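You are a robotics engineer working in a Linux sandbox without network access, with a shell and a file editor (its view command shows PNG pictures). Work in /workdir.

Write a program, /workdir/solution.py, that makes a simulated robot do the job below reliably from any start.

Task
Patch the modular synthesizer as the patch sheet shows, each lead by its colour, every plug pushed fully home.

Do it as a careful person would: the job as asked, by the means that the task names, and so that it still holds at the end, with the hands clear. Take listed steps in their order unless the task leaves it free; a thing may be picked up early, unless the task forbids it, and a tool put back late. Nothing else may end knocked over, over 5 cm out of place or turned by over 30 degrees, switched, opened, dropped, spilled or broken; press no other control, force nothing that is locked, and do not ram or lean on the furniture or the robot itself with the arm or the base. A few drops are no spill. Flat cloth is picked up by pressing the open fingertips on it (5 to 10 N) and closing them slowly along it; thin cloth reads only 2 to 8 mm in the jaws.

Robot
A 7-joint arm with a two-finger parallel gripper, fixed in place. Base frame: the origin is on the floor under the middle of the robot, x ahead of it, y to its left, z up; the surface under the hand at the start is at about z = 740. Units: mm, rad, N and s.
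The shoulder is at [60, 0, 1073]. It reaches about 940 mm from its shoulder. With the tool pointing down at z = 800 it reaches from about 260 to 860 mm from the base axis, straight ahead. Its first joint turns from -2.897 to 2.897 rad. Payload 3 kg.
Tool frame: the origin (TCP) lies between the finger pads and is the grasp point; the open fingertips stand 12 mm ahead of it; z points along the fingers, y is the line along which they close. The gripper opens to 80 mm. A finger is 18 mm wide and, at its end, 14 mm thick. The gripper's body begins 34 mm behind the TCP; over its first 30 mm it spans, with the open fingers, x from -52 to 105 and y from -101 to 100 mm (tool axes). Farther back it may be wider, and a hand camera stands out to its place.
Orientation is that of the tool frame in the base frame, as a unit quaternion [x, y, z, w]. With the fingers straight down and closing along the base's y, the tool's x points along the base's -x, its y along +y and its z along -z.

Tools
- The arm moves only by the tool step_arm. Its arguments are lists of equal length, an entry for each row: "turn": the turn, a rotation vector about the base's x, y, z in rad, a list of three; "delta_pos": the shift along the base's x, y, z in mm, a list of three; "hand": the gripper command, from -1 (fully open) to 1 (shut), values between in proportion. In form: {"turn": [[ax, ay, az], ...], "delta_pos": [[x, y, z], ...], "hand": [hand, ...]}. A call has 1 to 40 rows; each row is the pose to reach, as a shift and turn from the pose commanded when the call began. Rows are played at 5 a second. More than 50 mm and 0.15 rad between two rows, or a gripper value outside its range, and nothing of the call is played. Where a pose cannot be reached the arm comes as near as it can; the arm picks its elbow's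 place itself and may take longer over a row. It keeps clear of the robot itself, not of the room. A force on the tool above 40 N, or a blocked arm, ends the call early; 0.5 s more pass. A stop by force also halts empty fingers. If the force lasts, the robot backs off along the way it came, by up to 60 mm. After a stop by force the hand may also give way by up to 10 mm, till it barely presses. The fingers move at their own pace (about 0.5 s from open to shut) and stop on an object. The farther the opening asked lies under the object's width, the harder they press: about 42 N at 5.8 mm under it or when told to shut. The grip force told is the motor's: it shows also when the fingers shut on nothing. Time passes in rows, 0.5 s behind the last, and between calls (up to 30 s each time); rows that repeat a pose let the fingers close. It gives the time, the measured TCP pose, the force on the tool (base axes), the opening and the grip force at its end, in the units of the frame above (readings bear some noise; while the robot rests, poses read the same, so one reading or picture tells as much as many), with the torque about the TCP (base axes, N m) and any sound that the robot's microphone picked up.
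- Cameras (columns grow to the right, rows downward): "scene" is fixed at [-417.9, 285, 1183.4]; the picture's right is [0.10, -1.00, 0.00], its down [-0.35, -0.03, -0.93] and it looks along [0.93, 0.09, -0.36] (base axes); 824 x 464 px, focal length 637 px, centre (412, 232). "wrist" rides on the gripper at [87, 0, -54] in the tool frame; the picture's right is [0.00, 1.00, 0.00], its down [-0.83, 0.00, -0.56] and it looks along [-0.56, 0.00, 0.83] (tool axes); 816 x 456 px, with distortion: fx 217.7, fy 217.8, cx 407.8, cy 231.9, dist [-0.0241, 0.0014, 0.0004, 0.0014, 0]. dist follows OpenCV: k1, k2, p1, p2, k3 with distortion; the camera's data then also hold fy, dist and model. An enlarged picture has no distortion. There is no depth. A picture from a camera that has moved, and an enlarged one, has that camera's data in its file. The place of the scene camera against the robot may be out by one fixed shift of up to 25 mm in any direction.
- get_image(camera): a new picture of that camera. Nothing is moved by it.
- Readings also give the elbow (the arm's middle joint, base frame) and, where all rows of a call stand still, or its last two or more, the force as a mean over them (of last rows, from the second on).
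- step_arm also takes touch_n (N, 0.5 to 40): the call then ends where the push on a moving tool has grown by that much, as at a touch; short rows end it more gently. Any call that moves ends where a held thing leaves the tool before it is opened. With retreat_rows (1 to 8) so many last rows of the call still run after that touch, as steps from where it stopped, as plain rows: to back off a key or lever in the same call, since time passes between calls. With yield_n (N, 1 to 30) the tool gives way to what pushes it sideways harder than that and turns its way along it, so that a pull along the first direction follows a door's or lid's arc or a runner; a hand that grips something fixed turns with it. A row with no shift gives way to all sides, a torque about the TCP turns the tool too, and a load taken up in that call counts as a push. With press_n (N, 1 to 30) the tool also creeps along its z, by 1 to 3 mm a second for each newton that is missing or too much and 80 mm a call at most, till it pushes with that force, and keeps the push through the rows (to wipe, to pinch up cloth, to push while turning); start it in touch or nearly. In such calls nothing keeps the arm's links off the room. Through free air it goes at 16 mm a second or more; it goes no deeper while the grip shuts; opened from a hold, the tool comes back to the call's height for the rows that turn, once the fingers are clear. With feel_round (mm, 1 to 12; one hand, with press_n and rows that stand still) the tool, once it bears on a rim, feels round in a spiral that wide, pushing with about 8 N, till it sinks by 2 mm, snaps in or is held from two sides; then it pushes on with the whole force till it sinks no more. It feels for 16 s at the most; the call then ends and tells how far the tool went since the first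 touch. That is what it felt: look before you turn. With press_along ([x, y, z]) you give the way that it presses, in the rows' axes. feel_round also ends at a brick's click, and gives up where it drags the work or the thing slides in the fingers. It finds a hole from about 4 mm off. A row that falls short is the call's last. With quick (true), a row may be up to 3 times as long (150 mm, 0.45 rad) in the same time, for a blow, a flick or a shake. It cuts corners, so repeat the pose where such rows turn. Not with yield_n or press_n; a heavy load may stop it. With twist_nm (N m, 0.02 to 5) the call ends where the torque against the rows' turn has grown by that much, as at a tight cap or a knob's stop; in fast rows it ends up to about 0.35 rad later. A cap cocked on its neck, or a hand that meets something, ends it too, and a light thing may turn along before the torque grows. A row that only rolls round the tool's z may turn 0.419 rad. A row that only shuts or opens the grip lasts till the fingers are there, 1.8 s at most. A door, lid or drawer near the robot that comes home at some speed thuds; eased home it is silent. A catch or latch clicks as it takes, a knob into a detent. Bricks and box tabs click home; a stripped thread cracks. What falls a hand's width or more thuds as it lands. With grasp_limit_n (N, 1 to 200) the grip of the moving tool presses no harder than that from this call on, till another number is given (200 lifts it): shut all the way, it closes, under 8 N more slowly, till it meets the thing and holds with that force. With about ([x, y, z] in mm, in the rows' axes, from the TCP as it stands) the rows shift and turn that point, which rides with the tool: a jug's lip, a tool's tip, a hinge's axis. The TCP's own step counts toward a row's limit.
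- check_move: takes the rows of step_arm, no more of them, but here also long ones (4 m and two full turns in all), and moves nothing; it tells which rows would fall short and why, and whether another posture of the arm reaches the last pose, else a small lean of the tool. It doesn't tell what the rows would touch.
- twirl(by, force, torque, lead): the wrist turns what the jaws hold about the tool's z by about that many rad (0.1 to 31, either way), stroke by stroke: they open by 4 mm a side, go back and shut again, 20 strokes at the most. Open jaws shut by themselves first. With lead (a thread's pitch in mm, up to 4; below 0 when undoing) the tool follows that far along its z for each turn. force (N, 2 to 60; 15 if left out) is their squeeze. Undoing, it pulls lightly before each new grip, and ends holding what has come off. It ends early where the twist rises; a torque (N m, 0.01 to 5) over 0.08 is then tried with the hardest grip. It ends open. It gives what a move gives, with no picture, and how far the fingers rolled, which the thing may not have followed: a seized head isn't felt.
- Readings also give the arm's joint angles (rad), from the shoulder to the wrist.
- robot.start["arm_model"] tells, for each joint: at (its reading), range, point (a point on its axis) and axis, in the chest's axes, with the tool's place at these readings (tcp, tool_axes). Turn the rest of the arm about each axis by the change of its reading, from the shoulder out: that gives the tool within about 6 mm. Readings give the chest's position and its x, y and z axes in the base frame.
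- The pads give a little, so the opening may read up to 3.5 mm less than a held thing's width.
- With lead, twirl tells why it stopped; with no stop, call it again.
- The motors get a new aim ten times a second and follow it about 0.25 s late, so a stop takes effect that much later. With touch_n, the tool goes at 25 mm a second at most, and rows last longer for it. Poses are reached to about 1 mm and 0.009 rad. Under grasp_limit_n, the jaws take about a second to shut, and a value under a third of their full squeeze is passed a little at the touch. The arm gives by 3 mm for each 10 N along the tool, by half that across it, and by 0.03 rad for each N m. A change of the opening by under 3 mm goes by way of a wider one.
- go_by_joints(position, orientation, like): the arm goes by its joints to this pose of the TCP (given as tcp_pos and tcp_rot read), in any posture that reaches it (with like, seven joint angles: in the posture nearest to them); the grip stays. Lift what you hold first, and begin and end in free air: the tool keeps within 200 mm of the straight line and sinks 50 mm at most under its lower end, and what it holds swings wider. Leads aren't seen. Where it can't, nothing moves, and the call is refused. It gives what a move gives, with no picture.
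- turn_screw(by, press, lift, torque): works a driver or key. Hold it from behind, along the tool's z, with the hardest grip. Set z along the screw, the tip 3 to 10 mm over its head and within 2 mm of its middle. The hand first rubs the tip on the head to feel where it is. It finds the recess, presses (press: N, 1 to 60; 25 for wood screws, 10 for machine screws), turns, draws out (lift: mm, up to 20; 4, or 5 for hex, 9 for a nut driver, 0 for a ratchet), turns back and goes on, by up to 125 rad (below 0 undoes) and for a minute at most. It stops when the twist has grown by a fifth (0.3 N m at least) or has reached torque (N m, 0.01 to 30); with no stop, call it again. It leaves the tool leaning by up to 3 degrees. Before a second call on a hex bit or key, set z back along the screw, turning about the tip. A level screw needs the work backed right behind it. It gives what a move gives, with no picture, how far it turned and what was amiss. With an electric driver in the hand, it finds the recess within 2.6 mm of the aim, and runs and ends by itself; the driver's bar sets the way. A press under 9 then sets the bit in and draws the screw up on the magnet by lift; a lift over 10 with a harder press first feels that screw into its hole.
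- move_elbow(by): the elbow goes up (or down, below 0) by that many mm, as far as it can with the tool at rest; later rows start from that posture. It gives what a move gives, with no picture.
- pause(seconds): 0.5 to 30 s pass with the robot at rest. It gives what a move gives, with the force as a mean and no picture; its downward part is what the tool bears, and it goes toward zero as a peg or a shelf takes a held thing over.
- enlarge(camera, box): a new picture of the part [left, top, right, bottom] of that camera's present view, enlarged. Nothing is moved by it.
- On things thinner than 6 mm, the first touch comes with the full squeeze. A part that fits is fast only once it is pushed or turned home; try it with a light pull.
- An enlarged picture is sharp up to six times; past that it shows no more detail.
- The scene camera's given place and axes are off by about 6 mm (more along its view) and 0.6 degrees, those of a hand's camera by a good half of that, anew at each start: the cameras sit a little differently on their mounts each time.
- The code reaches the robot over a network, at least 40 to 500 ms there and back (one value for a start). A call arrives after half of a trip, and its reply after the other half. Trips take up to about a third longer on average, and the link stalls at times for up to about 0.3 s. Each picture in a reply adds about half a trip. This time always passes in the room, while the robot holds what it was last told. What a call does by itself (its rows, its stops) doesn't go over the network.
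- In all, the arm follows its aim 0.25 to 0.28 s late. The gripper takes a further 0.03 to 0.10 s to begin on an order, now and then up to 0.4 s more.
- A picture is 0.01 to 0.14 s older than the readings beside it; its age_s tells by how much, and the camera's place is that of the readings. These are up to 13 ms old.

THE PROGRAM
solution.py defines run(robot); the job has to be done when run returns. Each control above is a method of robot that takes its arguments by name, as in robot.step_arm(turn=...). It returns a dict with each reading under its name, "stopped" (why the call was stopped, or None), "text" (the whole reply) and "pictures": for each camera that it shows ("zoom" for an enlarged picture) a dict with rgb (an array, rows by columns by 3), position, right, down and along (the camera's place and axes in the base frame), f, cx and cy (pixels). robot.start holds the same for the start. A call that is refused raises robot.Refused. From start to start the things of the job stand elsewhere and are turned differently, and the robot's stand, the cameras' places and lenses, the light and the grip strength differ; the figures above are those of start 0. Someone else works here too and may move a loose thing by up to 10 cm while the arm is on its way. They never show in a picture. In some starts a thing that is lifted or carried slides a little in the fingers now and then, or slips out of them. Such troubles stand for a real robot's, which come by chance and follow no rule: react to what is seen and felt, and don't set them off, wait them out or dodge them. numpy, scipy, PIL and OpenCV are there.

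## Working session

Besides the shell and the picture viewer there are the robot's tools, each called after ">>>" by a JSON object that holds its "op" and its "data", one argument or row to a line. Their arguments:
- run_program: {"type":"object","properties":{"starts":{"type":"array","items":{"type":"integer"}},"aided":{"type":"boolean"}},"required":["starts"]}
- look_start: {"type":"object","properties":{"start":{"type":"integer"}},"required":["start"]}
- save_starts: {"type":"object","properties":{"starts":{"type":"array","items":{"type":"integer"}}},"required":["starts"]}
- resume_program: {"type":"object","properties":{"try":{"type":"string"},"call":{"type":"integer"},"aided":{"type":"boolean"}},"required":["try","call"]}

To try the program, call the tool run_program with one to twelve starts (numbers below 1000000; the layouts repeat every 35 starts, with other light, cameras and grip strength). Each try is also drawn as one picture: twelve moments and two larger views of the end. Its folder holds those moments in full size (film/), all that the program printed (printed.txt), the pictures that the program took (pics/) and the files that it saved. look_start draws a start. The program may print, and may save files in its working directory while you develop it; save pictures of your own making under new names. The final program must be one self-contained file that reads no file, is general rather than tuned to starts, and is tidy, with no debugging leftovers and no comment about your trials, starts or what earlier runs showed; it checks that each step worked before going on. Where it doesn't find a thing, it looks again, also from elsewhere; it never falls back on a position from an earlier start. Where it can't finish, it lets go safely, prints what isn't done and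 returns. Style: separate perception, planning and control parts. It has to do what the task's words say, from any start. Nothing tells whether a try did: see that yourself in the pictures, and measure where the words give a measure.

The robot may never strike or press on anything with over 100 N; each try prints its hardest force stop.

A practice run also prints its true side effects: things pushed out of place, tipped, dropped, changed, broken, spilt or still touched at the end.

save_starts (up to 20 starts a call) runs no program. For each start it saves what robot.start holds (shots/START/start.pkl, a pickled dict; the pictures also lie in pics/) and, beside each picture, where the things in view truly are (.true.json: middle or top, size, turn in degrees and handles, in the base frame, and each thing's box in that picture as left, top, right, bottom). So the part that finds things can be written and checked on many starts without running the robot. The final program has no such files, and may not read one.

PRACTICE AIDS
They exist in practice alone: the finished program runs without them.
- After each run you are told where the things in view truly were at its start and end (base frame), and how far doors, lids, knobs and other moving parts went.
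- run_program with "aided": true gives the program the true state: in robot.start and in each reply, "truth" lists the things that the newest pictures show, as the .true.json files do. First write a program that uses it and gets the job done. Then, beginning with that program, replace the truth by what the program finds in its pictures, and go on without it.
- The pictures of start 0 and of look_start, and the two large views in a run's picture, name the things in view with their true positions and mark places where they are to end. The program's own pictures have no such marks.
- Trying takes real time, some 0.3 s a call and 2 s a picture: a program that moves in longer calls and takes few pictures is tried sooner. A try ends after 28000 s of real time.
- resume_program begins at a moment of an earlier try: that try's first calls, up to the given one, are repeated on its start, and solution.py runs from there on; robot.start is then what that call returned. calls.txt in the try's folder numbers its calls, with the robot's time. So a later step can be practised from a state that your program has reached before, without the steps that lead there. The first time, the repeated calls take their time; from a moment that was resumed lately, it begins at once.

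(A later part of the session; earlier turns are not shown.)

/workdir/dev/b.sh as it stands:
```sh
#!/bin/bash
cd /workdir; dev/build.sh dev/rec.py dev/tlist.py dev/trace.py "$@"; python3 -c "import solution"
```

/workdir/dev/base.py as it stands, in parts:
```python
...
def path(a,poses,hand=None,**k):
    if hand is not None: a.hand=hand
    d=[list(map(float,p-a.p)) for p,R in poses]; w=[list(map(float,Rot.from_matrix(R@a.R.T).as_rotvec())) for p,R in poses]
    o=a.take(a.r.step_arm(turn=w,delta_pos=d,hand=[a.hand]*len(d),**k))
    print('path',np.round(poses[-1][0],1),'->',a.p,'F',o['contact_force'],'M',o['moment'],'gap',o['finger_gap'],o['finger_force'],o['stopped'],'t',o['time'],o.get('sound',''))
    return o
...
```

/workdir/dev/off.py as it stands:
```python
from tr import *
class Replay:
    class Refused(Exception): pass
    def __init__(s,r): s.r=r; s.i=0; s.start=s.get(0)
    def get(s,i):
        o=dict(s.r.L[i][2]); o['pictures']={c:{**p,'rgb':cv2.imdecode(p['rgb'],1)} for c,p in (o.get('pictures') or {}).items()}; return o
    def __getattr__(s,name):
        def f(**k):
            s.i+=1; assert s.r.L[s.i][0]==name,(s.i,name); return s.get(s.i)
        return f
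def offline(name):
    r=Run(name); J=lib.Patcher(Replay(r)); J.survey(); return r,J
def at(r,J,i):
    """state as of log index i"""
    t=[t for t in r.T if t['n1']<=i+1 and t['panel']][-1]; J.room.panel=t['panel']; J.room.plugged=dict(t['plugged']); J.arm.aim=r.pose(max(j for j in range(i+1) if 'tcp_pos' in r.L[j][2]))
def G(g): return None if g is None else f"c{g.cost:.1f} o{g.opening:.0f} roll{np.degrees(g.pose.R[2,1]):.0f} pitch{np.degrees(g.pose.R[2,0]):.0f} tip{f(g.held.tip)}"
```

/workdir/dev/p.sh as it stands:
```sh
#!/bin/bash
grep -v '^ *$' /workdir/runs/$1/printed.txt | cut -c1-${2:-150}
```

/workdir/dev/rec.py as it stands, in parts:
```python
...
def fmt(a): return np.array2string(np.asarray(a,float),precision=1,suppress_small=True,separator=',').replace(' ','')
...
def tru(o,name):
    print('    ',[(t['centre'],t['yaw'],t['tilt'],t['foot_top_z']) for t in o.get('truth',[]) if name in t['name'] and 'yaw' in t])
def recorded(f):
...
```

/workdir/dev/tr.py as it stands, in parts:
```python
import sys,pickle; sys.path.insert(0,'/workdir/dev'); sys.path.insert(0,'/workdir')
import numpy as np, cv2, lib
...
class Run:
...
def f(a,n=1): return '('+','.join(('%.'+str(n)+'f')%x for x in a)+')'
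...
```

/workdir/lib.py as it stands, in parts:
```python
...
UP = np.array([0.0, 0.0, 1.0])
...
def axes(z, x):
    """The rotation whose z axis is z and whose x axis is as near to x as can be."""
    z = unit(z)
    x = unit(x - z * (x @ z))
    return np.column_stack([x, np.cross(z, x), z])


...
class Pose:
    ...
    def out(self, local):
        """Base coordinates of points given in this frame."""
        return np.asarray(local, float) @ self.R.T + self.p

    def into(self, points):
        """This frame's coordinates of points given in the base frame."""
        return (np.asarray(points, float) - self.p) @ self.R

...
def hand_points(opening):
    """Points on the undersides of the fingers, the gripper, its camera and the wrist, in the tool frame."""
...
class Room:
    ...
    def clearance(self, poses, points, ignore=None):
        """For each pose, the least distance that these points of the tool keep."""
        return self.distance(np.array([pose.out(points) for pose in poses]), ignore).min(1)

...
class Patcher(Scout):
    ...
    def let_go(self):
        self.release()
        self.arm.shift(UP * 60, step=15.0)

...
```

```bash
cd /workdir && for r in 024_start33 025_start30 025_start11 025_start23; do echo == $r; grep -a "pull_clear" runs/$r/printed.txt | cut -c1-140; done; python3 dev/calls.py 025_start23 345-412 | cut -c1-190
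```

```text
== 024_start33
#98 t214 pull_clear -> None | held P[36.4,0.,8.5][1.0,0,0.01] gap 9.9 F [-0.1,-1.5,-1.]
== 025_start30
#106 t238 pull_clear -> None | held P[2.6,-1.,43.2][0.09,0,1.0] gap 10.0 F [0.2,-1.,-0.1]
== 025_start11
#101 t242 pull_clear -> None | held P[35.5,0.,7.1][1.0,0,-0.01] gap 9.6 F [-0.7,-0.7,-0.5]
== 025_start23
#229 t527 pull_clear -> None | held P[35.4,0.,7.1][1.0,0,0.01] gap 10.0 F [-1.1,-0.7,0.5]
#237 t543 pull_clear -> None | held P[35.4,0.,7.1][1.0,0,0.01] gap 10.0 F [0.2,-1.3,0.1]
#245 t560 pull_clear -> None | held P[35.4,0.,7.1][1.0,0,0.01] gap 10.0 F [0.1,-0.6,1.2]
#253 t576 pull_clear -> None | held P[35.4,0.,7.1][1.0,0,0.01] gap 10.0 F [-0.2,-0.8,1.5]
#261 t593 pull_clear -> None | held P[35.4,0.,7.1][1.0,0,0.01] gap 10.0 F [-0.7,-1.3,0.5]
#299 t682 pull_clear -> None | held P[36.5,0.,10.7][1.0,0,-0.0] gap 10.1 F [0.5,-0.1,0.3]
#307 t708 pull_clear -> None | held P[36.5,0.,10.7][1.0,0,-0.0] gap 10.2 F [-0.4,0.5,-1.]
#315 t736 pull_clear -> None | held P[36.5,0.,10.7][1.0,0,-0.0] gap 10.2 F [-0.2,0.1,0.1]
#323 t763 pull_clear -> None | held P[36.5,0.,10.7][1.0,0,-0.0] gap 10.2 F [0.6,0.3,0.5]
#331 t790 pull_clear -> None | held P[36.5,0.,10.7][1.0,0,-0.0] gap 10.1 F [-0.4,0.4,-1.1]
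#355 t855 pull_clear -> None | held P[33.2,0.,15.8][0.98,0,0.21] gap 9.7 F [-0.2,-0.6,1.1]
#363 t880 pull_clear -> None | held P[33.2,0.,15.8][0.98,0,0.21] gap 9.7 F [-0.5,0.6,0.4]
#371 t907 pull_clear -> None | held P[33.2,0.,15.8][0.98,0,0.21] gap 9.8 F [0.2,0.5,0.8]
#379 t933 pull_clear -> None | held P[33.2,0.,15.8][0.98,0,0.21] gap 9.9 F [0.1,0.5,1.2]
#387 t960 pull_clear -> None | held P[33.2,0.,15.8][0.98,0,0.21] gap 9.8 F [0.6,-0.5,0.3]
#410 t1022 pull_clear -> None | held P[37.1,0.,8.2][1.0,0,0.0] gap 10.0 F [0.3,0.7,-0.3]
345 enlarge
346 t822 r2 d(0,-0,-12) h0.45  -> (392.1,27.5,-20.0) y-32 z(10,-6) F(-0,-0,-0) g21.7/0  |o(4.3,1.8,27.6)t90 z746
347 t825 r14 d(0,0,-21) h0.45 touch=2.5 -> (392.4,27.6,-38.0) y-32 z(10,-6) F(-1,0,1) g21.7/0 stopped in row 12: the force on th |o(7.8,2.0,9.9)t90 z746
348 t827 r1 d(0,0,0) h1.00 lim=6.0 -> (391.9,27.1,-38.3) y-32 z(10,-6) F(1,-1,0) g10.2/13  |o(9.3,-0.5,9.9)t90 z746
349 t828 r3 d(0,0,25) h1.00 lim=200.0 -> (392.3,27.2,-13.0) y-32 z(10,-6) F(0,0,-0) g9.7/25  |o(9.0,-0.3,10.2)t90 z771
350 t833 r27 d(-176,-27,127) h1.00 touch=3.5 -> (390.7,28.6,92.8) y-31 z(10,-6) F(-3,-0,-2) g9.7/25 stopped in row 4:  |o(8.9,-0.2,11.0)t90 z876
351 t834 r2 d(0,0,-40) h1.00  -> (393.1,28.4,53.2) y-32 z(10,-6) F(-0,-1,-0) g9.7/24  |o(9.1,0.2,10.4)t90 z837
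352 t837 r29 d(-176,-27,62) h1.00 touch=3.5 -> (391.0,28.0,92.8) y-31 z(10,-6) F(-3,-1,-1) g9.7/25 stopped in row 2:  |o(8.4,-0.5,10.9)t90 z876
353 t838 r2 d(0,0,-40) h1.00  -> (393.4,28.1,53.9) y-32 z(10,-6) F(0,0,1) g9.7/24  |o(8.4,0.1,11.0)t90 z837
354 t854 r15 d(-30,13,98) h1.00 touch=7.0 -> (360.9,40.1,128.7) y-31 z(10,-6) F(-3,-1,-2) g9.7/25 stopped in row 14: the force on th |o(8.2,-0.0,9.7)t98 z913
355 t855 r2 d(0,0,-32) h1.00  -> (363.1,40.0,99.0) y-32 z(11,-6) F(0,-1,1) g9.7/24  |o(8.3,0.3,10.1)t99 z883
356 t857 r24 d(-146,-40,17) h1.00 touch=3.5 -> (362.0,39.8,127.4) y-32 z(10,-6) F(-2,-1,-3) g9.7/24 stopped in row 2:  |o(9.1,-0.5,10.7)t99 z911
357 t858 r2 d(0,0,-31) h1.00  -> (363.4,41.1,98.1) y-32 z(10,-6) F(-1,1,-0) g9.7/25  |o(8.8,0.4,10.3)t99 z882
358 t860 r24 d(-146,-70,17) h1.00 touch=3.5 -> (361.9,40.0,126.9) y-32 z(10,-6) F(-3,-0,-2) g9.7/25 stopped in row 2:  |o(8.2,0.5,10.0)t99 z911
359 t861 r2 d(0,0,-30) h1.00  -> (362.8,39.7,98.3) y-32 z(10,-6) F(0,-0,-0) g9.7/25  |o(8.3,-0.1,10.4)t99 z882
360 t864 r28 d(-146,-70,17) h1.00 touch=3.5 -> (361.2,39.8,128.0) y-32 z(10,-6) F(-3,-0,-2) g9.7/24 stopped in row 2:  |o(8.7,-0.0,10.2)t99 z912
361 t865 r2 d(0,0,-31) h1.00  -> (363.1,40.0,98.4) y-32 z(10,-6) F(0,1,-1) g9.7/24  |o(8.3,0.3,10.5)t99 z882
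362 t879 r14 d(0,0,53) h1.00 touch=7.0 -> (360.4,39.9,131.8) y-32 z(10,-6) F(-3,-1,-3) g9.7/25 stopped in row 13: the force on th |o(8.5,-0.5,9.9)t103 z916
363 t880 r2 d(0,0,-35) h1.00  -> (363.0,40.6,99.6) y-32 z(10,-6) F(-1,0,0) g9.7/24  |o(8.9,-0.2,9.8)t103 z884
364 t883 r24 d(-146,-70,17) h1.00 touch=3.5 -> (362.2,40.1,128.5) y-32 z(10,-6) F(-2,-0,-2) g9.7/25 stopped in row 2:  |o(9.2,-0.1,9.8)t103 z913
365 t884 r2 d(0,0,-32) h1.00  -> (363.0,40.2,97.6) y-32 z(10,-6) F(-0,-0,-0) g9.7/24  |o(8.6,0.5,9.7)t103 z882
366 t886 r24 d(-146,-98,17) h1.00 touch=3.5 -> (362.0,40.3,129.0) y-32 z(10,-6) F(-2,-0,-2) g9.7/24 stopped in row 2:  |o(8.4,-0.2,10.1)t103 z913
367 t887 r2 d(0,0,-32) h1.00  -> (363.0,40.2,98.8) y-32 z(10,-6) F(1,-0,1) g9.7/25  |o(8.5,0.5,9.9)t103 z883
368 t890 r28 d(-146,-98,17) h1.00 touch=3.5 -> (362.5,40.2,129.0) y-32 z(10,-6) F(-1,0,-3) g9.9/25 stopped in row 2:  |o(8.0,0.0,10.0)t103 z913
369 t891 r2 d(0,0,-32) h1.00  -> (362.7,40.0,97.8) y-32 z(10,-6) F(-0,0,1) g9.9/24  |o(8.7,0.2,10.0)t103 z882
370 t905 r14 d(0,0,53) h1.00 touch=7.0 -> (361.0,39.5,133.1) y-32 z(10,-6) F(-3,0,-4) g9.8/24 stopped in row 13: the force on th |o(8.7,-0.3,10.3)t108 z917
371 t907 r2 d(0,0,-37) h1.00  -> (362.5,39.8,97.1) y-32 z(10,-6) F(-0,0,1) g9.8/24  |o(8.9,-0.1,9.3)t108 z882
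372 t909 r24 d(-146,-98,17) h1.00 touch=3.5 -> (360.8,40.9,132.3) y-32 z(10,-6) F(-2,-1,-2) g9.8/24 stopped in row 2:  |o(8.9,-0.4,9.5)t108 z917
373 t910 r2 d(0,0,-36) h1.00  -> (362.3,41.3,97.6) y-32 z(10,-6) F(0,-0,0) g9.8/24  |o(8.9,-0.1,9.8)t108 z882
374 t913 r24 d(-146,-40,17) h1.00 touch=3.5 -> (361.4,40.5,131.1) y-32 z(10,-6) F(-2,-1,-3) g9.9/25 stopped in row 2:  |o(8.2,-0.4,9.2)t108 z916
375 t914 r2 d(0,0,-35) h1.00  -> (362.6,41.1,98.2) y-32 z(10,-6) F(0,0,-0) g9.9/24  |o(8.7,-0.2,9.3)t108 z883
376 t916 r28 d(-146,-40,17) h1.00 touch=3.5 -> (361.4,39.7,131.5) y-32 z(10,-6) F(-2,-0,-2) g9.9/24 stopped in row 2:  |o(8.6,0.0,9.6)t108 z916
377 t917 r2 d(0,0,-35) h1.00  -> (362.2,40.5,98.4) y-32 z(10,-6) F(-1,0,0) g9.9/24  |o(8.5,0.1,9.5)t108 z883
378 t932 r14 d(0,0,53) h1.00 touch=7.0 -> (360.5,40.7,134.6) y-32 z(10,-6) F(-2,1,-3) g9.8/24 stopped in row 13: the force on th |o(7.9,0.1,9.6)t110 z919
379 t933 r2 d(0,0,-38) h1.00  -> (362.3,39.9,98.4) y-32 z(10,-6) F(-0,0,1) g9.9/25  |o(8.1,-0.3,9.4)t110 z883
380 t936 r24 d(-146,-40,17) h1.00 touch=3.5 -> (361.7,40.0,132.3) y-32 z(10,-6) F(-2,-0,-2) g9.9/25 stopped in row 2:  |o(8.5,0.4,9.4)t110 z917
381 t936 r2 d(0,0,-36) h1.00  -> (362.2,40.1,98.3) y-32 z(10,-6) F(0,-0,0) g9.9/24  |o(8.4,-0.2,9.4)t110 z883
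382 t939 r12 d(-92,-40,-83) h1.00 touch=3.5 -> (361.8,39.0,133.2) y-32 z(10,-6) F(-3,-1,-3) g9.9/25 stopped in row 2:  |o(7.9,-0.4,9.2)t110 z918
383 t940 r2 d(0,0,-37) h1.00  -> (362.4,40.0,97.5) y-32 z(10,-6) F(-0,0,1) g9.9/25  |o(9.0,0.0,9.7)t110 z882
384 t943 r16 d(-92,-40,-83) h1.00 touch=3.5 -> (361.5,39.9,132.4) y-32 z(10,-6) F(-2,-0,-2) g9.9/25 stopped in row 2:  |o(7.7,0.1,9.3)t110 z917
385 t944 r2 d(0,0,-36) h1.00  -> (362.9,41.0,97.4) y-32 z(10,-6) F(-0,1,0) g9.9/24  |o(8.3,-0.1,9.5)t110 z882
386 t959 r14 d(0,0,53) h1.00 touch=7.0 -> (361.2,40.0,137.7) y-31 z(10,-7) F(-2,-1,-3) g9.8/24 stopped in row 13: the force on th |o(7.9,-0.0,9.7)t112 z922
387 t960 r2 d(0,0,-41) h1.00  -> (362.0,39.8,96.9) y-32 z(10,-6) F(1,0,0) g9.8/24  |o(8.2,-0.5,9.9)t111 z881
388 t963 r12 d(-92,-40,-83) h1.00 touch=3.5 -> (361.8,39.7,137.4) y-32 z(10,-6) F(-1,-1,-1) g9.7/25 stopped in row 2:  |o(8.3,0.2,9.4)t111 z922
389 t964 r2 d(0,0,-40) h1.00  -> (362.5,40.1,98.1) y-32 z(10,-6) F(-0,1,0) g9.7/25  |o(8.1,-0.1,9.1)t111 z883
390 t970 r27 d(0,0,-133) h1.00 touch=3.0 -> (363.8,39.8,-31.2) y-32 z(10,-6) F(1,0,2) g9.7/24 stopped in row 27: the force on th |o(7.9,-0.5,9.7)t110 z753
391 t971 r1 d(0,0,0) h0.50  -> (362.8,39.7,-31.9) y-32 z(10,-6) F(-0,0,0) g19.9/0  |o(16.0,-0.7,18.9)t90 z745
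392 t972 r4 d(0,0,60) h0.50  -> (363.0,39.8,28.5) y-32 z(10,-6) F(-0,-1,-0) g19.9/0  
393 t973 r1 d(0,0,0) h0.50  -> (362.9,39.9,28.3) y-32 z(10,-6) F(0,-0,0) g19.9/0  
394 t977 r15 d(-270,-110,171) h0.50  -> (93.6,-70.3,200.3) y-90 z(0,-0) F(-0,-0,-1) g19.9/0  
395 enlarge
396 t981 r15 d(247,105,-50) h0.45  -> (339.9,34.7,149.8) y-0 z(0,0) F(-0,-0,-1) g21.8/0  
397 enlarge
398 t983 r7 d(-0,110,0) h0.45  -> (339.3,145.5,149.5) y-0 z(0,0) F(-1,0,0) g21.8/0  
399 enlarge
400 t988 r13 d(36,-107,-159) h0.45  -> (375.9,37.8,-10.2) y-48 z(2,2) F(0,0,-0) g21.8/0  
401 enlarge
402 t989 r2 d(0,0,-12) h0.45  -> (376.3,38.2,-21.6) y-48 z(2,2) F(-0,1,-1) g21.8/0  |o(11.3,3.0,25.3)t90 z745
403 t992 r14 d(0,0,-21) h0.45 touch=2.5 -> (376.2,38.4,-38.3) y-48 z(2,2) F(-0,0,0) g21.8/0 stopped in row 12: the force on th |o(11.5,2.1,8.7)t90 z745
404 t994 r1 d(0,0,0) h1.00 lim=6.0 -> (376.1,38.3,-38.3) y-48 z(2,2) F(0,0,-0) g10.0/13  |o(12.2,-0.1,8.8)t90 z745
405 t995 r3 d(0,0,25) h1.00 lim=200.0 -> (375.7,38.1,-13.8) y-48 z(2,2) F(-0,0,-0) g10.0/25  |o(11.4,-0.4,8.3)t90 z770
406 t1001 r25 d(-159,-38,127) h1.00 touch=3.5 -> (376.0,37.6,111.9) y-47 z(2,2) F(-3,-1,-3) g10.0/25 stopped in row 5:  |o(11.9,0.3,8.0)t90 z896
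407 t1002 r2 d(0,0,-60) h1.00  -> (376.4,39.2,53.0) y-48 z(2,2) F(1,-1,-0) g10.0/25  |o(11.6,-0.2,8.1)t90 z837
408 t1006 r27 d(-159,-38,62) h1.00 touch=3.5 -> (374.6,38.1,116.6) y-48 z(2,2) F(-0,0,0) g10.0/25 stopped in row 3:  |o(12.2,-0.2,8.7)t90 z900
409 t1007 r2 d(0,0,-65) h1.00  -> (376.3,39.0,51.5) y-48 z(2,2) F(-1,0,0) g10.0/25  |o(11.5,-0.4,7.6)t90 z836
410 t1022 r14 d(-13,2,98) h1.00 touch=7.0 -> (362.4,40.7,148.5) y-48 z(2,2) F(-0,1,-0) g10.0/25  |o(12.2,-0.2,8.6)t90 z932
411 t1031 r21 d(-146,-40,-36) h1.00 touch=3.5 -> (217.1,0.4,112.7) y180 z(-0,-0) F(-0,1,-1) g10.0/26  |o(11.6,-0.1,8.8)t90 z896
412 enlarge
```

```bash
cd /workdir && cat > dev/t_syn.py <<'E'
import sys; sys.path.insert(0,'/workdir/dev')
from tr import *
for n in sys.argv[1:]:
    r=Run(n); last=None; out=[]
    for i,(nm,k,o,dt) in enumerate(r.L):
        for t in o.get('truth',[]):
            if 'synth' in t['name'] and 'centre' in t and 'yaw' in t:
                s=(tuple(np.round(r.panel.into(t['centre']))),t['yaw'],t['tilt'],t.get('foot_top_z'))
                if last is None or np.abs(np.subtract(s[0],last[0])).max()>1.5 or s[1]!=last[1] or s[2]!=last[2]: out.append(f"#{i}:{f(s[0],0)}y{s[1]}t{s[2]}{s[3]}"); last=s
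    print(n,' '.join(out[:14]))
E
python3 dev/t_syn.py 025_start23 025_start14 025_start11 025_start30 024_start33 024_start28; python3 - <<'E'
import sys; sys.path.insert(0,'/workdir/dev')
from tr import *
r=Run('025_start23'); 
for t in r.L[0][2]['truth']: print(str(t)[:230])
E
```

```text
025_start23 #0:(-1,-1,-24)y-49.0t0[740.0, 796.0] #224:(1,-3,-24)y-50.0t0[740.0, 796.0] #228:(5,-22,-24)y-57.0t0[740.0, 796.0] #236:(5,-23,-24)y-58.0t0[740.0, 796.0] #252:(6,-25,-24)y-58.0t0[740.0, 796.0] #260:(6,-25,-24)y-59.0t0[740.0, 796.0]
025_start14 #0:(-0,-0,-23)y-42.0t0[740.0, 797.0] #84:(-0,-0,-23)y-41.0t0[740.0, 797.0] #109:(-0,-0,-23)y-42.0t0[740.0, 796.0] #110:(-0,-0,-23)y-41.0t0[740.0, 797.0] #145:(-2,-5,-23)y-40.0t0[740.0, 796.0]
025_start11 #1:(0,-1,-24)y-44.0t0[740.0, 797.0] #49:(0,-1,-24)y-43.0t0[740.0, 797.0] #82:(0,-1,-24)y-44.0t0[740.0, 796.0] #85:(0,-1,-24)y-43.0t0[740.0, 797.0] #102:(-1,-3,-24)y-43.0t0[740.0, 796.0]
025_start30 #1:(-0,1,-23)y-41.0t0[740.0, 796.0]
024_start33 #1:(-0,0,-23)y-42.0t0[740.0, 796.0] #104:(-1,-0,-23)y-41.0t0[740.0, 796.0]
024_start28 #0:(-0,-0,-26)y-53.0t0[740.0, 796.0]
{'name': 'blue patch lead', 'centre': [226.0, 473.0, 742.0], 'corners': [[135.0, 474.0, 745.0], [146.0, 430.0, 745.0], [300.0, 475.0, 742.0], [289.0, 507.0, 742.0]], 'top_z': 745.0}
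{'name': 'blue patch plug', 'centre': [113.0, 469.0, 745.0], 'size': [11.0, 11.0, 50.0], 'yaw': -76.0, 'tilt': 90, 'foot_top_z': [740.0, 751.0]}
{'name': 'blue patch plug', 'centre': [123.0, 424.0, 745.0], 'size': [11.0, 11.0, 50.0], 'yaw': -76.0, 'tilt': 90, 'foot_top_z': [740.0, 751.0]}
{'name': 'red patch lead', 'centre': [309.0, 405.0, 742.0], 'corners': [[226.0, 367.0, 745.0], [255.0, 331.0, 745.0], [375.0, 439.0, 742.0], [355.0, 462.0, 742.0]], 'top_z': 745.0}
{'name': 'red patch plug', 'centre': [208.0, 352.0, 745.0], 'size': [11.0, 11.0, 50.0], 'yaw': -51.0, 'tilt': 90, 'foot_top_z': [740.0, 751.0]}
{'name': 'red patch plug', 'centre': [237.0, 317.0, 745.0], 'size': [11.0, 11.0, 50.0], 'yaw': -51.0, 'tilt': 90, 'foot_top_z': [740.0, 751.0]}
{'name': 'green patch lead', 'centre': [326.0, 124.0, 742.0], 'corners': [[209.0, 248.0, 745.0], [209.0, 248.0, 745.0], [444.0, 0.0, 745.0], [444.0, 0.0, 745.0]], 'top_z': 745.0}
{'name': 'green patch plug', 'centre': [193.0, 264.0, 745.0], 'size': [11.0, 11.0, 50.0], 'yaw': -139.0, 'tilt': 90, 'foot_top_z': [740.0, 751.0]}
{'name': 'green patch plug', 'centre': [460.0, -17.0, 745.0], 'size': [11.0, 11.0, 50.0], 'yaw': -140.0, 'tilt': 90, 'foot_top_z': [740.0, 751.0]}
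{'name': 'orange patch lead', 'centre': [626.0, 102.0, 742.0], 'corners': [[647.0, 173.0, 743.0], [563.0, 36.0, 745.0], [603.0, 14.0, 745.0], [675.0, 154.0, 742.0]], 'top_z': 745.0}
{'name': 'orange patch plug', 'centre': [552.0, 16.0, 745.0], 'size': [11.0, 11.0, 50.0], 'yaw': -29.0, 'tilt': 90, 'foot_top_z': [740.0, 751.0]}
{'name': 'orange patch plug', 'centre': [592.0, -6.0, 745.0], 'size': [11.0, 11.0, 50.0], 'yaw': -29.0, 'tilt': 90, 'foot_top_z': [740.0, 751.0]}
{'name': 'purple patch lead', 'centre': [638.0, 12.0, 742.0], 'corners': [[661.0, 81.0, 742.0], [571.0, -53.0, 745.0], [612.0, -73.0, 745.0], [690.0, 63.0, 742.0]], 'top_z': 745.0}
{'name': 'purple patch plug', 'centre': [560.0, -73.0, 745.0], 'size': [11.0, 11.0, 50.0], 'yaw': -26.0, 'tilt': 90, 'foot_top_z': [740.0, 751.0]}
{'name': 'purple patch plug', 'centre': [602.0, -94.0, 745.0], 'size': [11.0, 11.0, 50.0], 'yaw': -26.0, 'tilt': 90, 'foot_top_z': [740.0, 751.0]}
{'name': 'modular synthesizer', 'centre': [456.0, 234.0, 768.0], 'size': [358.0, 146.0, 56.0], 'yaw': -49.0, 'tilt': 0, 'foot_top_z': [740.0, 796.0]}
```

```bash
cd /workdir && python3 - <<'E'
import sys; sys.path.insert(0,'/workdir/dev')
from tr import *
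r=Run('025_start23'); print([(i,n) for i,(n,k,o,dt) in enumerate(r.L[:25]) if n!='step_arm'], [(i,n) for i,(n,k,o,dt) in enumerate(r.L[:350]) if n!='step_arm' and i>262])
E
```

```text
[(0, 'start'), (2, 'get_image'), (4, 'get_image'), (5, 'enlarge'), (7, 'enlarge'), (8, 'get_image'), (10, 'get_image'), (12, 'get_image'), (14, 'enlarge'), (15, 'get_image'), (17, 'get_image'), (19, 'get_image'), (21, 'enlarge'), (23, 'enlarge')] [(269, 'enlarge'), (271, 'enlarge'), (273, 'enlarge'), (275, 'enlarge'), (283, 'enlarge'), (285, 'enlarge'), (287, 'enlarge'), (289, 'enlarge'), (339, 'enlarge'), (341, 'enlarge'), (343, 'enlarge'), (345, 'enlarge')]
```

```bash
cd /workdir && cat > dev/x1.py <<'E'
def go(J):
    A=J.arm; P=J.room.panel; side=np.sign(P.into(A.aim.p)[0]); H=_H
    def syn(): return [(fmt(P.into(t['centre'])[:2]),t['yaw'],t['foot_top_z'][1]) for t in A.reading.get('truth',[]) if 'synth' in t['name']]
    A.go(Pose(P.out([side*235,30,-15]),A.aim.R),step=10.0)
    A.go(Pose(P.out([side*235,30,H]),A.aim.R),step=10.0)
    for x in range(240,_END,6):
        A.go(Pose(P.out([side*x,30,H]),A.aim.R),step=6.0)
        print(x,fmt(A.force@P.R),syn())
        if np.linalg.norm(A.force)>16: break
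_H=-15; _END=362
E
python3 dev/resume.py 025_start23 223 dev/x1.py
```

```text
plan_roll 223
```

>>> {"op": "resume_program", "data": {
  "try": "025_start23",
  "call": 223,
  "aided": true
}}

```text
start 23: the program ran to its end; ended at 539 s after 24 calls; force stops 0; side effects: orange patch a is still touched; picture: runs/026_start23/film.png
truly, at the start (base frame, mm): blue patch lead middle [226.0, 473.0, 742.0]; blue patch plug middle [113.0, 469.0, 745.0], turned -76.0 degrees; blue patch plug middle [123.0, 424.0, 745.0], turned -76.0 degrees; red patch lead middle [309.0, 405.0, 742.0]; red patch plug middle [208.0, 352.0, 745.0], turned -51.0 degrees; red patch plug middle [237.0, 317.0, 745.0], turned -51.0 degrees; green patch lead middle [326.0, 124.0, 742.0]; green patch plug middle [193.0, 264.0, 745.0], turned -139.0 degrees; green patch plug middle [460.0, -17.0, 745.0], turned -140.0 degrees; orange patch lead middle [626.0, 102.0, 742.0]; orange patch plug middle [552.0, 16.0, 745.0], turned -29.0 degrees; orange patch plug middle [592.0, -6.0, 745.0], turned -29.0 degrees; purple patch lead middle [638.0, 12.0, 742.0]; purple patch plug middle [560.0, -73.0, 745.0], turned -26.0 degrees; purple patch plug middle [602.0, -94.0, 745.0], turned -26.0 degrees; modular synthesizer middle [456.0, 234.0, 768.0], turned -49.0 degrees
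truly, at the end (base frame, mm): blue patch lead middle [351.0, 373.0, 816.0]; blue patch plug middle [411.0, 304.0, 803.0], turned -20.0 degrees; blue patch plug middle [369.0, 354.0, 803.0], turned 30.0 degrees; red patch lead middle [446.0, 308.0, 830.0]; red patch plug middle [454.0, 253.0, 803.0], turned -75.0 degrees; red patch plug middle [369.0, 268.0, 803.0], turned 46.0 degrees; green patch lead middle [404.0, 287.0, 849.0]; green patch plug middle [497.0, 203.0, 803.0], turned -64.0 degrees; green patch plug middle [370.0, 310.0, 803.0], turned -85.0 degrees; orange patch lead middle [680.0, 71.0, 748.0]; orange patch plug middle [714.0, -32.0, 770.0], turned 1.0 degrees; orange patch plug middle [592.0, -6.0, 746.0], turned -33.0 degrees; purple patch lead middle [643.0, 8.0, 742.0]; purple patch plug middle [560.0, -73.0, 746.0], turned -27.0 degrees; purple patch plug middle [601.0, -94.0, 746.0], turned -27.0 degrees; modular synthesizer middle [456.0, 233.0, 768.0], turned -50.0 degrees
                                                                                                                                                                                                                                                                                                                                                                                                                                                                                                                                                                                                                                                                                                                                                                                                                                                                                                                                                                                                                                                                                                                                                                                                                                                                                                                                                                                                                                   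                                                                                                                                                                                                                                                                                                                                                                                                                                                                                                                                                                                                                                                                                                                                                                                                                                                                                                                                                                                                                                                                                                                                               
RESULT 6 t 539.0
```

```bash
cd /workdir && dev/p.sh 026_start23 | head -40
```

```text
240 [-0.7,0.4,0.1] [('[-1.,-0.7]', -49.0, 796.0)]
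246 [-0.1,0.7,-0.1] [('[-1.,-0.7]', -49.0, 796.0)]
252 [-0.3,-0.5,0.6] [('[-1.,-0.7]', -49.0, 796.0)]
258 [-0.1,-0.7,0.2] [('[-1.,-0.7]', -49.0, 796.0)]
264 [-0.7,0.4,-0.3] [('[-1.,-0.7]', -49.0, 796.0)]
270 [-0.7,0.2,0.9] [('[-1.,-0.7]', -49.0, 796.0)]
276 [-0.3,-0.2,-1.] [('[-1.,-0.7]', -49.0, 796.0)]
282 [0.2,-0.2,-0.5] [('[-1.,-0.7]', -49.0, 796.0)]
288 [-0.9,-0.1,-0.3] [('[-1.,-0.7]', -49.0, 796.0)]
294 [-2.7,0.7,-0.4] [('[-1.,-0.7]', -49.0, 796.0)]
300 [-4.8,0.4,-1.5] [('[-1.,-0.7]', -49.0, 796.0)]
306 [-6.7,0.8,-1.7] [('[-0.2,-1.4]', -50.0, 796.0)]
312 [-7.5,2.8,-2.4] [('[-0.2,-1.4]', -50.0, 796.0)]
318 [-7.3,1.5,-2.3] [('[-0.2,-1.4]', -50.0, 796.0)]
324 [0.1,-0.2,0.9] [('[-0.2,-1.4]', -50.0, 796.0)]
330 [1.1,0.,-0.6] [('[-0.2,-1.4]', -50.0, 796.0)]
336 [-0.8,-0.3,-0.8] [('[-0.2,-1.4]', -50.0, 796.0)]
342 [0.1,-0.3,0.5] [('[-0.2,-1.4]', -50.0, 796.0)]
348 [-0.3,-0.2,0.5] [('[-0.2,-1.4]', -50.0, 796.0)]
354 [0.5,0.4,-0.4] [('[-0.2,-1.4]', -50.0, 796.0)]
360 [-0.2,-0.1,-0.3] [('[-0.2,-1.4]', -50.0, 796.0)]
real time 27 s, calls 24
RESULT 6 t 539.0
```

```bash
cd /workdir && sed -i 's/^_H=.*/_H=-15; _END=440/; s/range(240,_END,6)/range(300,_END,6)/; s/side\*235/side*265/g' dev/x1.py && python3 dev/resume.py 025_start14 123 dev/x1.py
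```

```text
plan_roll 123
```

>>> {"op": "resume_program", "data": {
  "try": "025_start14",
  "call": 123,
  "aided": true
}}

```text
start 14: the program crashed; ended at 312 s after 9 calls; force stops 1, the hardest at 40 N; side effects: red patch a is still touched; picture: runs/027_start14/film.png
truly, at the start (base frame, mm): blue patch lead middle [266.0, 557.0, 742.0]; blue patch plug middle [179.0, 485.0, 745.0], turned -39.0 degrees; blue patch plug middle [215.0, 456.0, 745.0], turned -38.0 degrees; red patch lead middle [402.0, 522.0, 742.0]; red patch plug middle [293.0, 511.0, 745.0], turned -69.0 degrees; red patch plug middle [295.0, 482.0, 745.0], turned -80.0 degrees; green patch lead middle [453.0, 226.0, 742.0]; green patch plug middle [314.0, 361.0, 745.0], turned -137.0 degrees; green patch plug middle [592.0, 91.0, 745.0], turned -137.0 degrees; orange patch lead middle [775.0, 287.0, 742.0]; orange patch plug middle [697.0, 230.0, 745.0], turned -50.0 degrees; orange patch plug middle [727.0, 195.0, 745.0], turned -50.0 degrees; purple patch lead middle [823.0, 125.0, 742.0]; purple patch plug middle [710.0, 118.0, 745.0], turned -75.0 degrees; purple patch plug middle [722.0, 74.0, 745.0], turned -75.0 degrees; modular synthesizer middle [517.0, 362.0, 768.0], turned -42.0 degrees
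truly, at the end (base frame, mm): blue patch lead middle [417.0, 489.0, 818.0]; blue patch plug middle [413.0, 470.0, 804.0], turned 134.0 degrees; blue patch plug middle [462.0, 426.0, 804.0], turned 149.0 degrees; red patch lead middle [398.0, 542.0, 748.0]; red patch plug middle [289.0, 592.0, 767.0], turned -69.0 degrees; red patch plug middle [295.0, 481.0, 746.0], turned -80.0 degrees; green patch lead middle [453.0, 226.0, 742.0]; green patch plug middle [314.0, 361.0, 745.0], turned -137.0 degrees; green patch plug middle [592.0, 91.0, 745.0], turned -137.0 degrees; purple patch lead middle [823.0, 125.0, 742.0]; purple patch plug middle [710.0, 118.0, 745.0], turned -75.0 degrees; purple patch plug middle [722.0, 74.0, 745.0], turned -75.0 degrees; label feeder middle [215.0, 744.0, 777.0], turned -49.0 degrees; address label middle [195.0, 727.0, 815.0], turned -49.0 degrees; grommet box middle [461.0, 798.0, 755.0], turned -39.0 degrees; modular synthesizer middle [517.0, 362.0, 768.0], turned -41.0 degrees
                                                                                                                                                                                                                                                                                                                                                                                                                                                                                                                                                                                                                                                                                                                                                                                                                                                                                                                                                                                                                                                                                                                                                                                                                                                                                                                                                                                                                    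                                                                                                                                                                                                                                                                                                       
RESULT 2 t 311.9
Traceback (most recent call last):
  File "solution.py", line 2023, in run
    try: _run(robot)
         ~~~~^^^^^^^
  File "solution.py", line 2039, in _run
    go(J)
    ~~^^^
  File "solution.py", line 2046, in go
    A.go(Pose(P.out([side*x,30,H]),A.aim.R),step=6.0)
    ~~~~^^^^^^^^^^^^^^^^^^^^^^^^^^^^^^^^^^^^^^^^^^^^^
  File "solution.py", line 1220, in go
    raise Setback(f"the arm was stopped: {stopped}")
<run_path>.Setback: the arm was stopped: stopped in row 1: the force on the tool passed its limit at 40 N (the readings are from after the stop); the commanded pose is now the measured one
```

```bash
cd /workdir && dev/p.sh 027_start14 | head -40
```

```text
300 [12.2,-3.9,1.2] [('[-0.4,-0.5]', -41.0, 797.0)]
306 [14.7,-4.7,4.] [('[-0.4,-0.5]', -41.0, 797.0)]
312 [9.8,-2.6,2.9] [('[-0.4,-0.5]', -41.0, 797.0)]
318 [13.5,-4.1,4.9] [('[-0.4,-0.5]', -41.0, 797.0)]
324 [11.1,-3.9,3.5] [('[-0.4,-0.5]', -41.0, 797.0)]
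real time 13 s, calls 9
RESULT 2 t 311.9
Traceback (most recent call last):
  File "solution.py", line 2023, in run
    try: _run(robot)
         ~~~~^^^^^^^
  File "solution.py", line 2039, in _run
    go(J)
    ~~^^^
  File "solution.py", line 2046, in go
    A.go(Pose(P.out([side*x,30,H]),A.aim.R),step=6.0)
    ~~~~^^^^^^^^^^^^^^^^^^^^^^^^^^^^^^^^^^^^^^^^^^^^^
  File "solution.py", line 1220, in go
    raise Setback(f"the arm was stopped: {stopped}")
<run_path>.Setback: the arm was stopped: stopped in row 1: the force on the tool passed its limit at 40 N (the readings are from after the stop); the 
```

```bash
cd /workdir && python3 - <<'E'
import sys; sys.path.insert(0,'/workdir/dev')
from off import *
r,J=offline('025_start14'); at(r,J,123); P=J.room.panel; R=J.arm.aim.R
for z in (-15,10,40,70):
    print(z,np.round(J.room.clearance([Pose(P.out([-x,30,z]),R) for x in range(240,441,20)],hand_points(12.0))))
for t in Run('027_start14').L[-1][2]['truth']:
    if 'feeder' in t['name']: print(t, P.into(t['centre']))
E
```

```text
-15 [ 1. 13. 11.  0. -2. -1. -1. -2. -2. -2. -2.]
10 [16. 24. 13.  7.  0.  2.  1. -1. -1. -2. -2.]
40 [40. 40. 38. 34. 27. 28. 20.  5. -0. -2.  1.]
70 [40. 40. 40. 40. 40. 40. 39. 31. 24. 25. 29.]Traceback (most recent call last):
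  File "<stdin>", line 6, in <module>
  File "/workdir/dev/tr.py", line 21, in __init__
    s.mount=s.T[-1]['mount']; s.gains=s.T[-1]['gains']; s.panel=[t['panel'] for t in s.T if t['panel']][0]
            ~~~^^^^
IndexError: list index out of range
```

View /workdir/runs/027_start14/film.png

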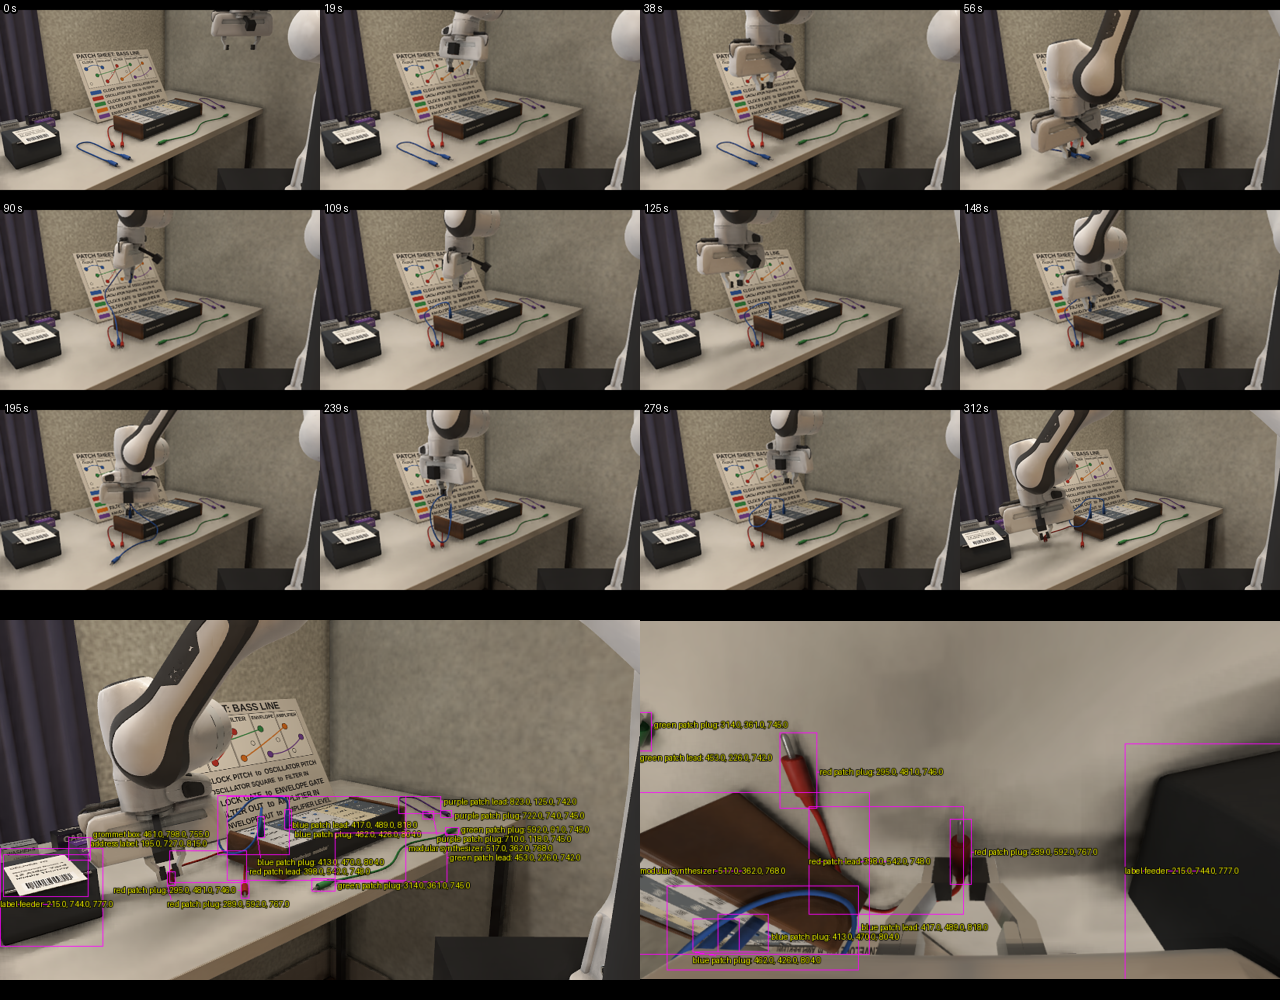

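```bash
cd /workdir && cat > dev/x2.py <<'E'
def go(J):
    A=J.arm; P=J.room.panel
    def syn(): return [(fmt(P.into(t['centre'])[:2]),t['yaw']) for t in A.reading.get('truth',[]) if 'synth' in t['name']]
    A.go(Pose(P.out([235,30,-15]),A.aim.R),step=10.0)
    A.go(Pose(P.out([350,30,-15]),A.aim.R),step=6.0)
    J.let_go()
    R=axes(-UP,P.R[:,0]); A.go(Pose(P.out([240,-10,80]),R),opening=0.0,step=25.0); A.go(Pose(P.out([196,-10,-12]),R),step=15.0)
    for x in np.arange(192,170,-2.0):
        A.go(Pose(P.out([x,-10,-12]),R),step=6.0,settle=2)
        print(x,fmt(A.force@P.R),syn())
        if np.linalg.norm(A.force)>25: break
E
python3 dev/resume.py 025_start23 223 dev/x2.py
```

```text
plan_roll 223
```

>>> {"op": "resume_program", "data": {
  "try": "025_start23",
  "call": 223,
  "aided": true
}}

```text
start 23: the program ran to its end; ended at 545 s after 18 calls; force stops 0; side effects: synth is still touched; picture: runs/028_start23/film.png
truly, at the start (base frame, mm): blue patch lead middle [226.0, 473.0, 742.0]; blue patch plug middle [113.0, 469.0, 745.0], turned -76.0 degrees; blue patch plug middle [123.0, 424.0, 745.0], turned -76.0 degrees; red patch lead middle [309.0, 405.0, 742.0]; red patch plug middle [208.0, 352.0, 745.0], turned -51.0 degrees; red patch plug middle [237.0, 317.0, 745.0], turned -51.0 degrees; green patch lead middle [326.0, 124.0, 742.0]; green patch plug middle [193.0, 264.0, 745.0], turned -139.0 degrees; green patch plug middle [460.0, -17.0, 745.0], turned -140.0 degrees; orange patch lead middle [626.0, 102.0, 742.0]; orange patch plug middle [552.0, 16.0, 745.0], turned -29.0 degrees; orange patch plug middle [592.0, -6.0, 745.0], turned -29.0 degrees; purple patch lead middle [638.0, 12.0, 742.0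]; purple patch plug middle [560.0, -73.0, 745.0], turned -26.0 degrees; purple patch plug middle [602.0, -94.0, 745.0], turned -26.0 degrees; modular synthesizer middle [456.0, 234.0, 768.0], turned -49.0 degrees
truly, at the end (base frame, mm): blue patch lead middle [347.0, 378.0, 816.0]; blue patch plug middle [407.0, 310.0, 803.0], turned -20.0 degrees; blue patch plug middle [365.0, 360.0, 803.0], turned 30.0 degrees; red patch lead middle [442.0, 314.0, 830.0]; red patch plug middle [450.0, 259.0, 803.0], turned -75.0 degrees; red patch plug middle [364.0, 273.0, 803.0], turned 46.0 degrees; green patch lead middle [399.0, 293.0, 849.0]; green patch plug middle [492.0, 208.0, 803.0], turned -63.0 degrees; green patch plug middle [365.0, 316.0, 803.0], turned -85.0 degrees; orange patch lead middle [664.0, 90.0, 744.0]; orange patch plug middle [698.0, 10.0, 747.0], turned 17.0 degrees; orange patch plug middle [592.0, -7.0, 746.0], turned -33.0 degrees; purple patch lead middle [642.0, 9.0, 742.0]; purple patch plug middle [560.0, -73.0, 746.0], turned -27.0 degrees; purple patch plug middle [602.0, -94.0, 746.0], turned -26.0 degrees; modular synthesizer middle [451.0, 238.0, 768.0], turned -50.0 degrees
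                                                                                                                                                                                                                                                                                                                                                                                                                                                                                                                                                                                                                                                                                                                                                                                                                                                                                                                                                                                                                                                                                                                                                                                                                                                                                                                                                                                                                                                                                                                                                                                                                                                                                                                                                                                                                                                                                                                                                                                                                                                                                                                                                                                                                                                                                                                                                                                                                                                                                                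                                                                                  
RESULT 6 t 544.7
```

```bash
cd /workdir && dev/p.sh 028_start23 | head -40
```

```text
192.0 [0.2,0.4,0.6] [('[-0.2,-1.4]', -50.0)]
190.0 [0.,0.4,0.2] [('[-0.2,-1.4]', -50.0)]
188.0 [2.,-0.6,0.2] [('[-0.2,-1.4]', -50.0)]
186.0 [7.,-0.6,-0.5] [('[-0.2,-1.4]', -50.0)]
184.0 [11.5,-0.5,-1.] [('[-0.2,-1.4]', -50.0)]
182.0 [15.5,0.8,-2.] [('[-0.2,-1.4]', -50.0)]
180.0 [17.1,-0.7,-2.5] [('[-1.6,-1.5]', -50.0)]
178.0 [20.9,-0.8,-1.6] [('[-2.3,-2.3]', -50.0)]
176.0 [20.6,-2.1,-1.8] [('[-4.4,-1.7]', -50.0)]
174.0 [19.1,0.3,0.1] [('[-6.6,-1.2]', -50.0)]
172.0 [20.6,-0.,-1.7] [('[-7.2,-1.9]', -50.0)]
real time 29 s, calls 18
RESULT 6 t 544.7
```

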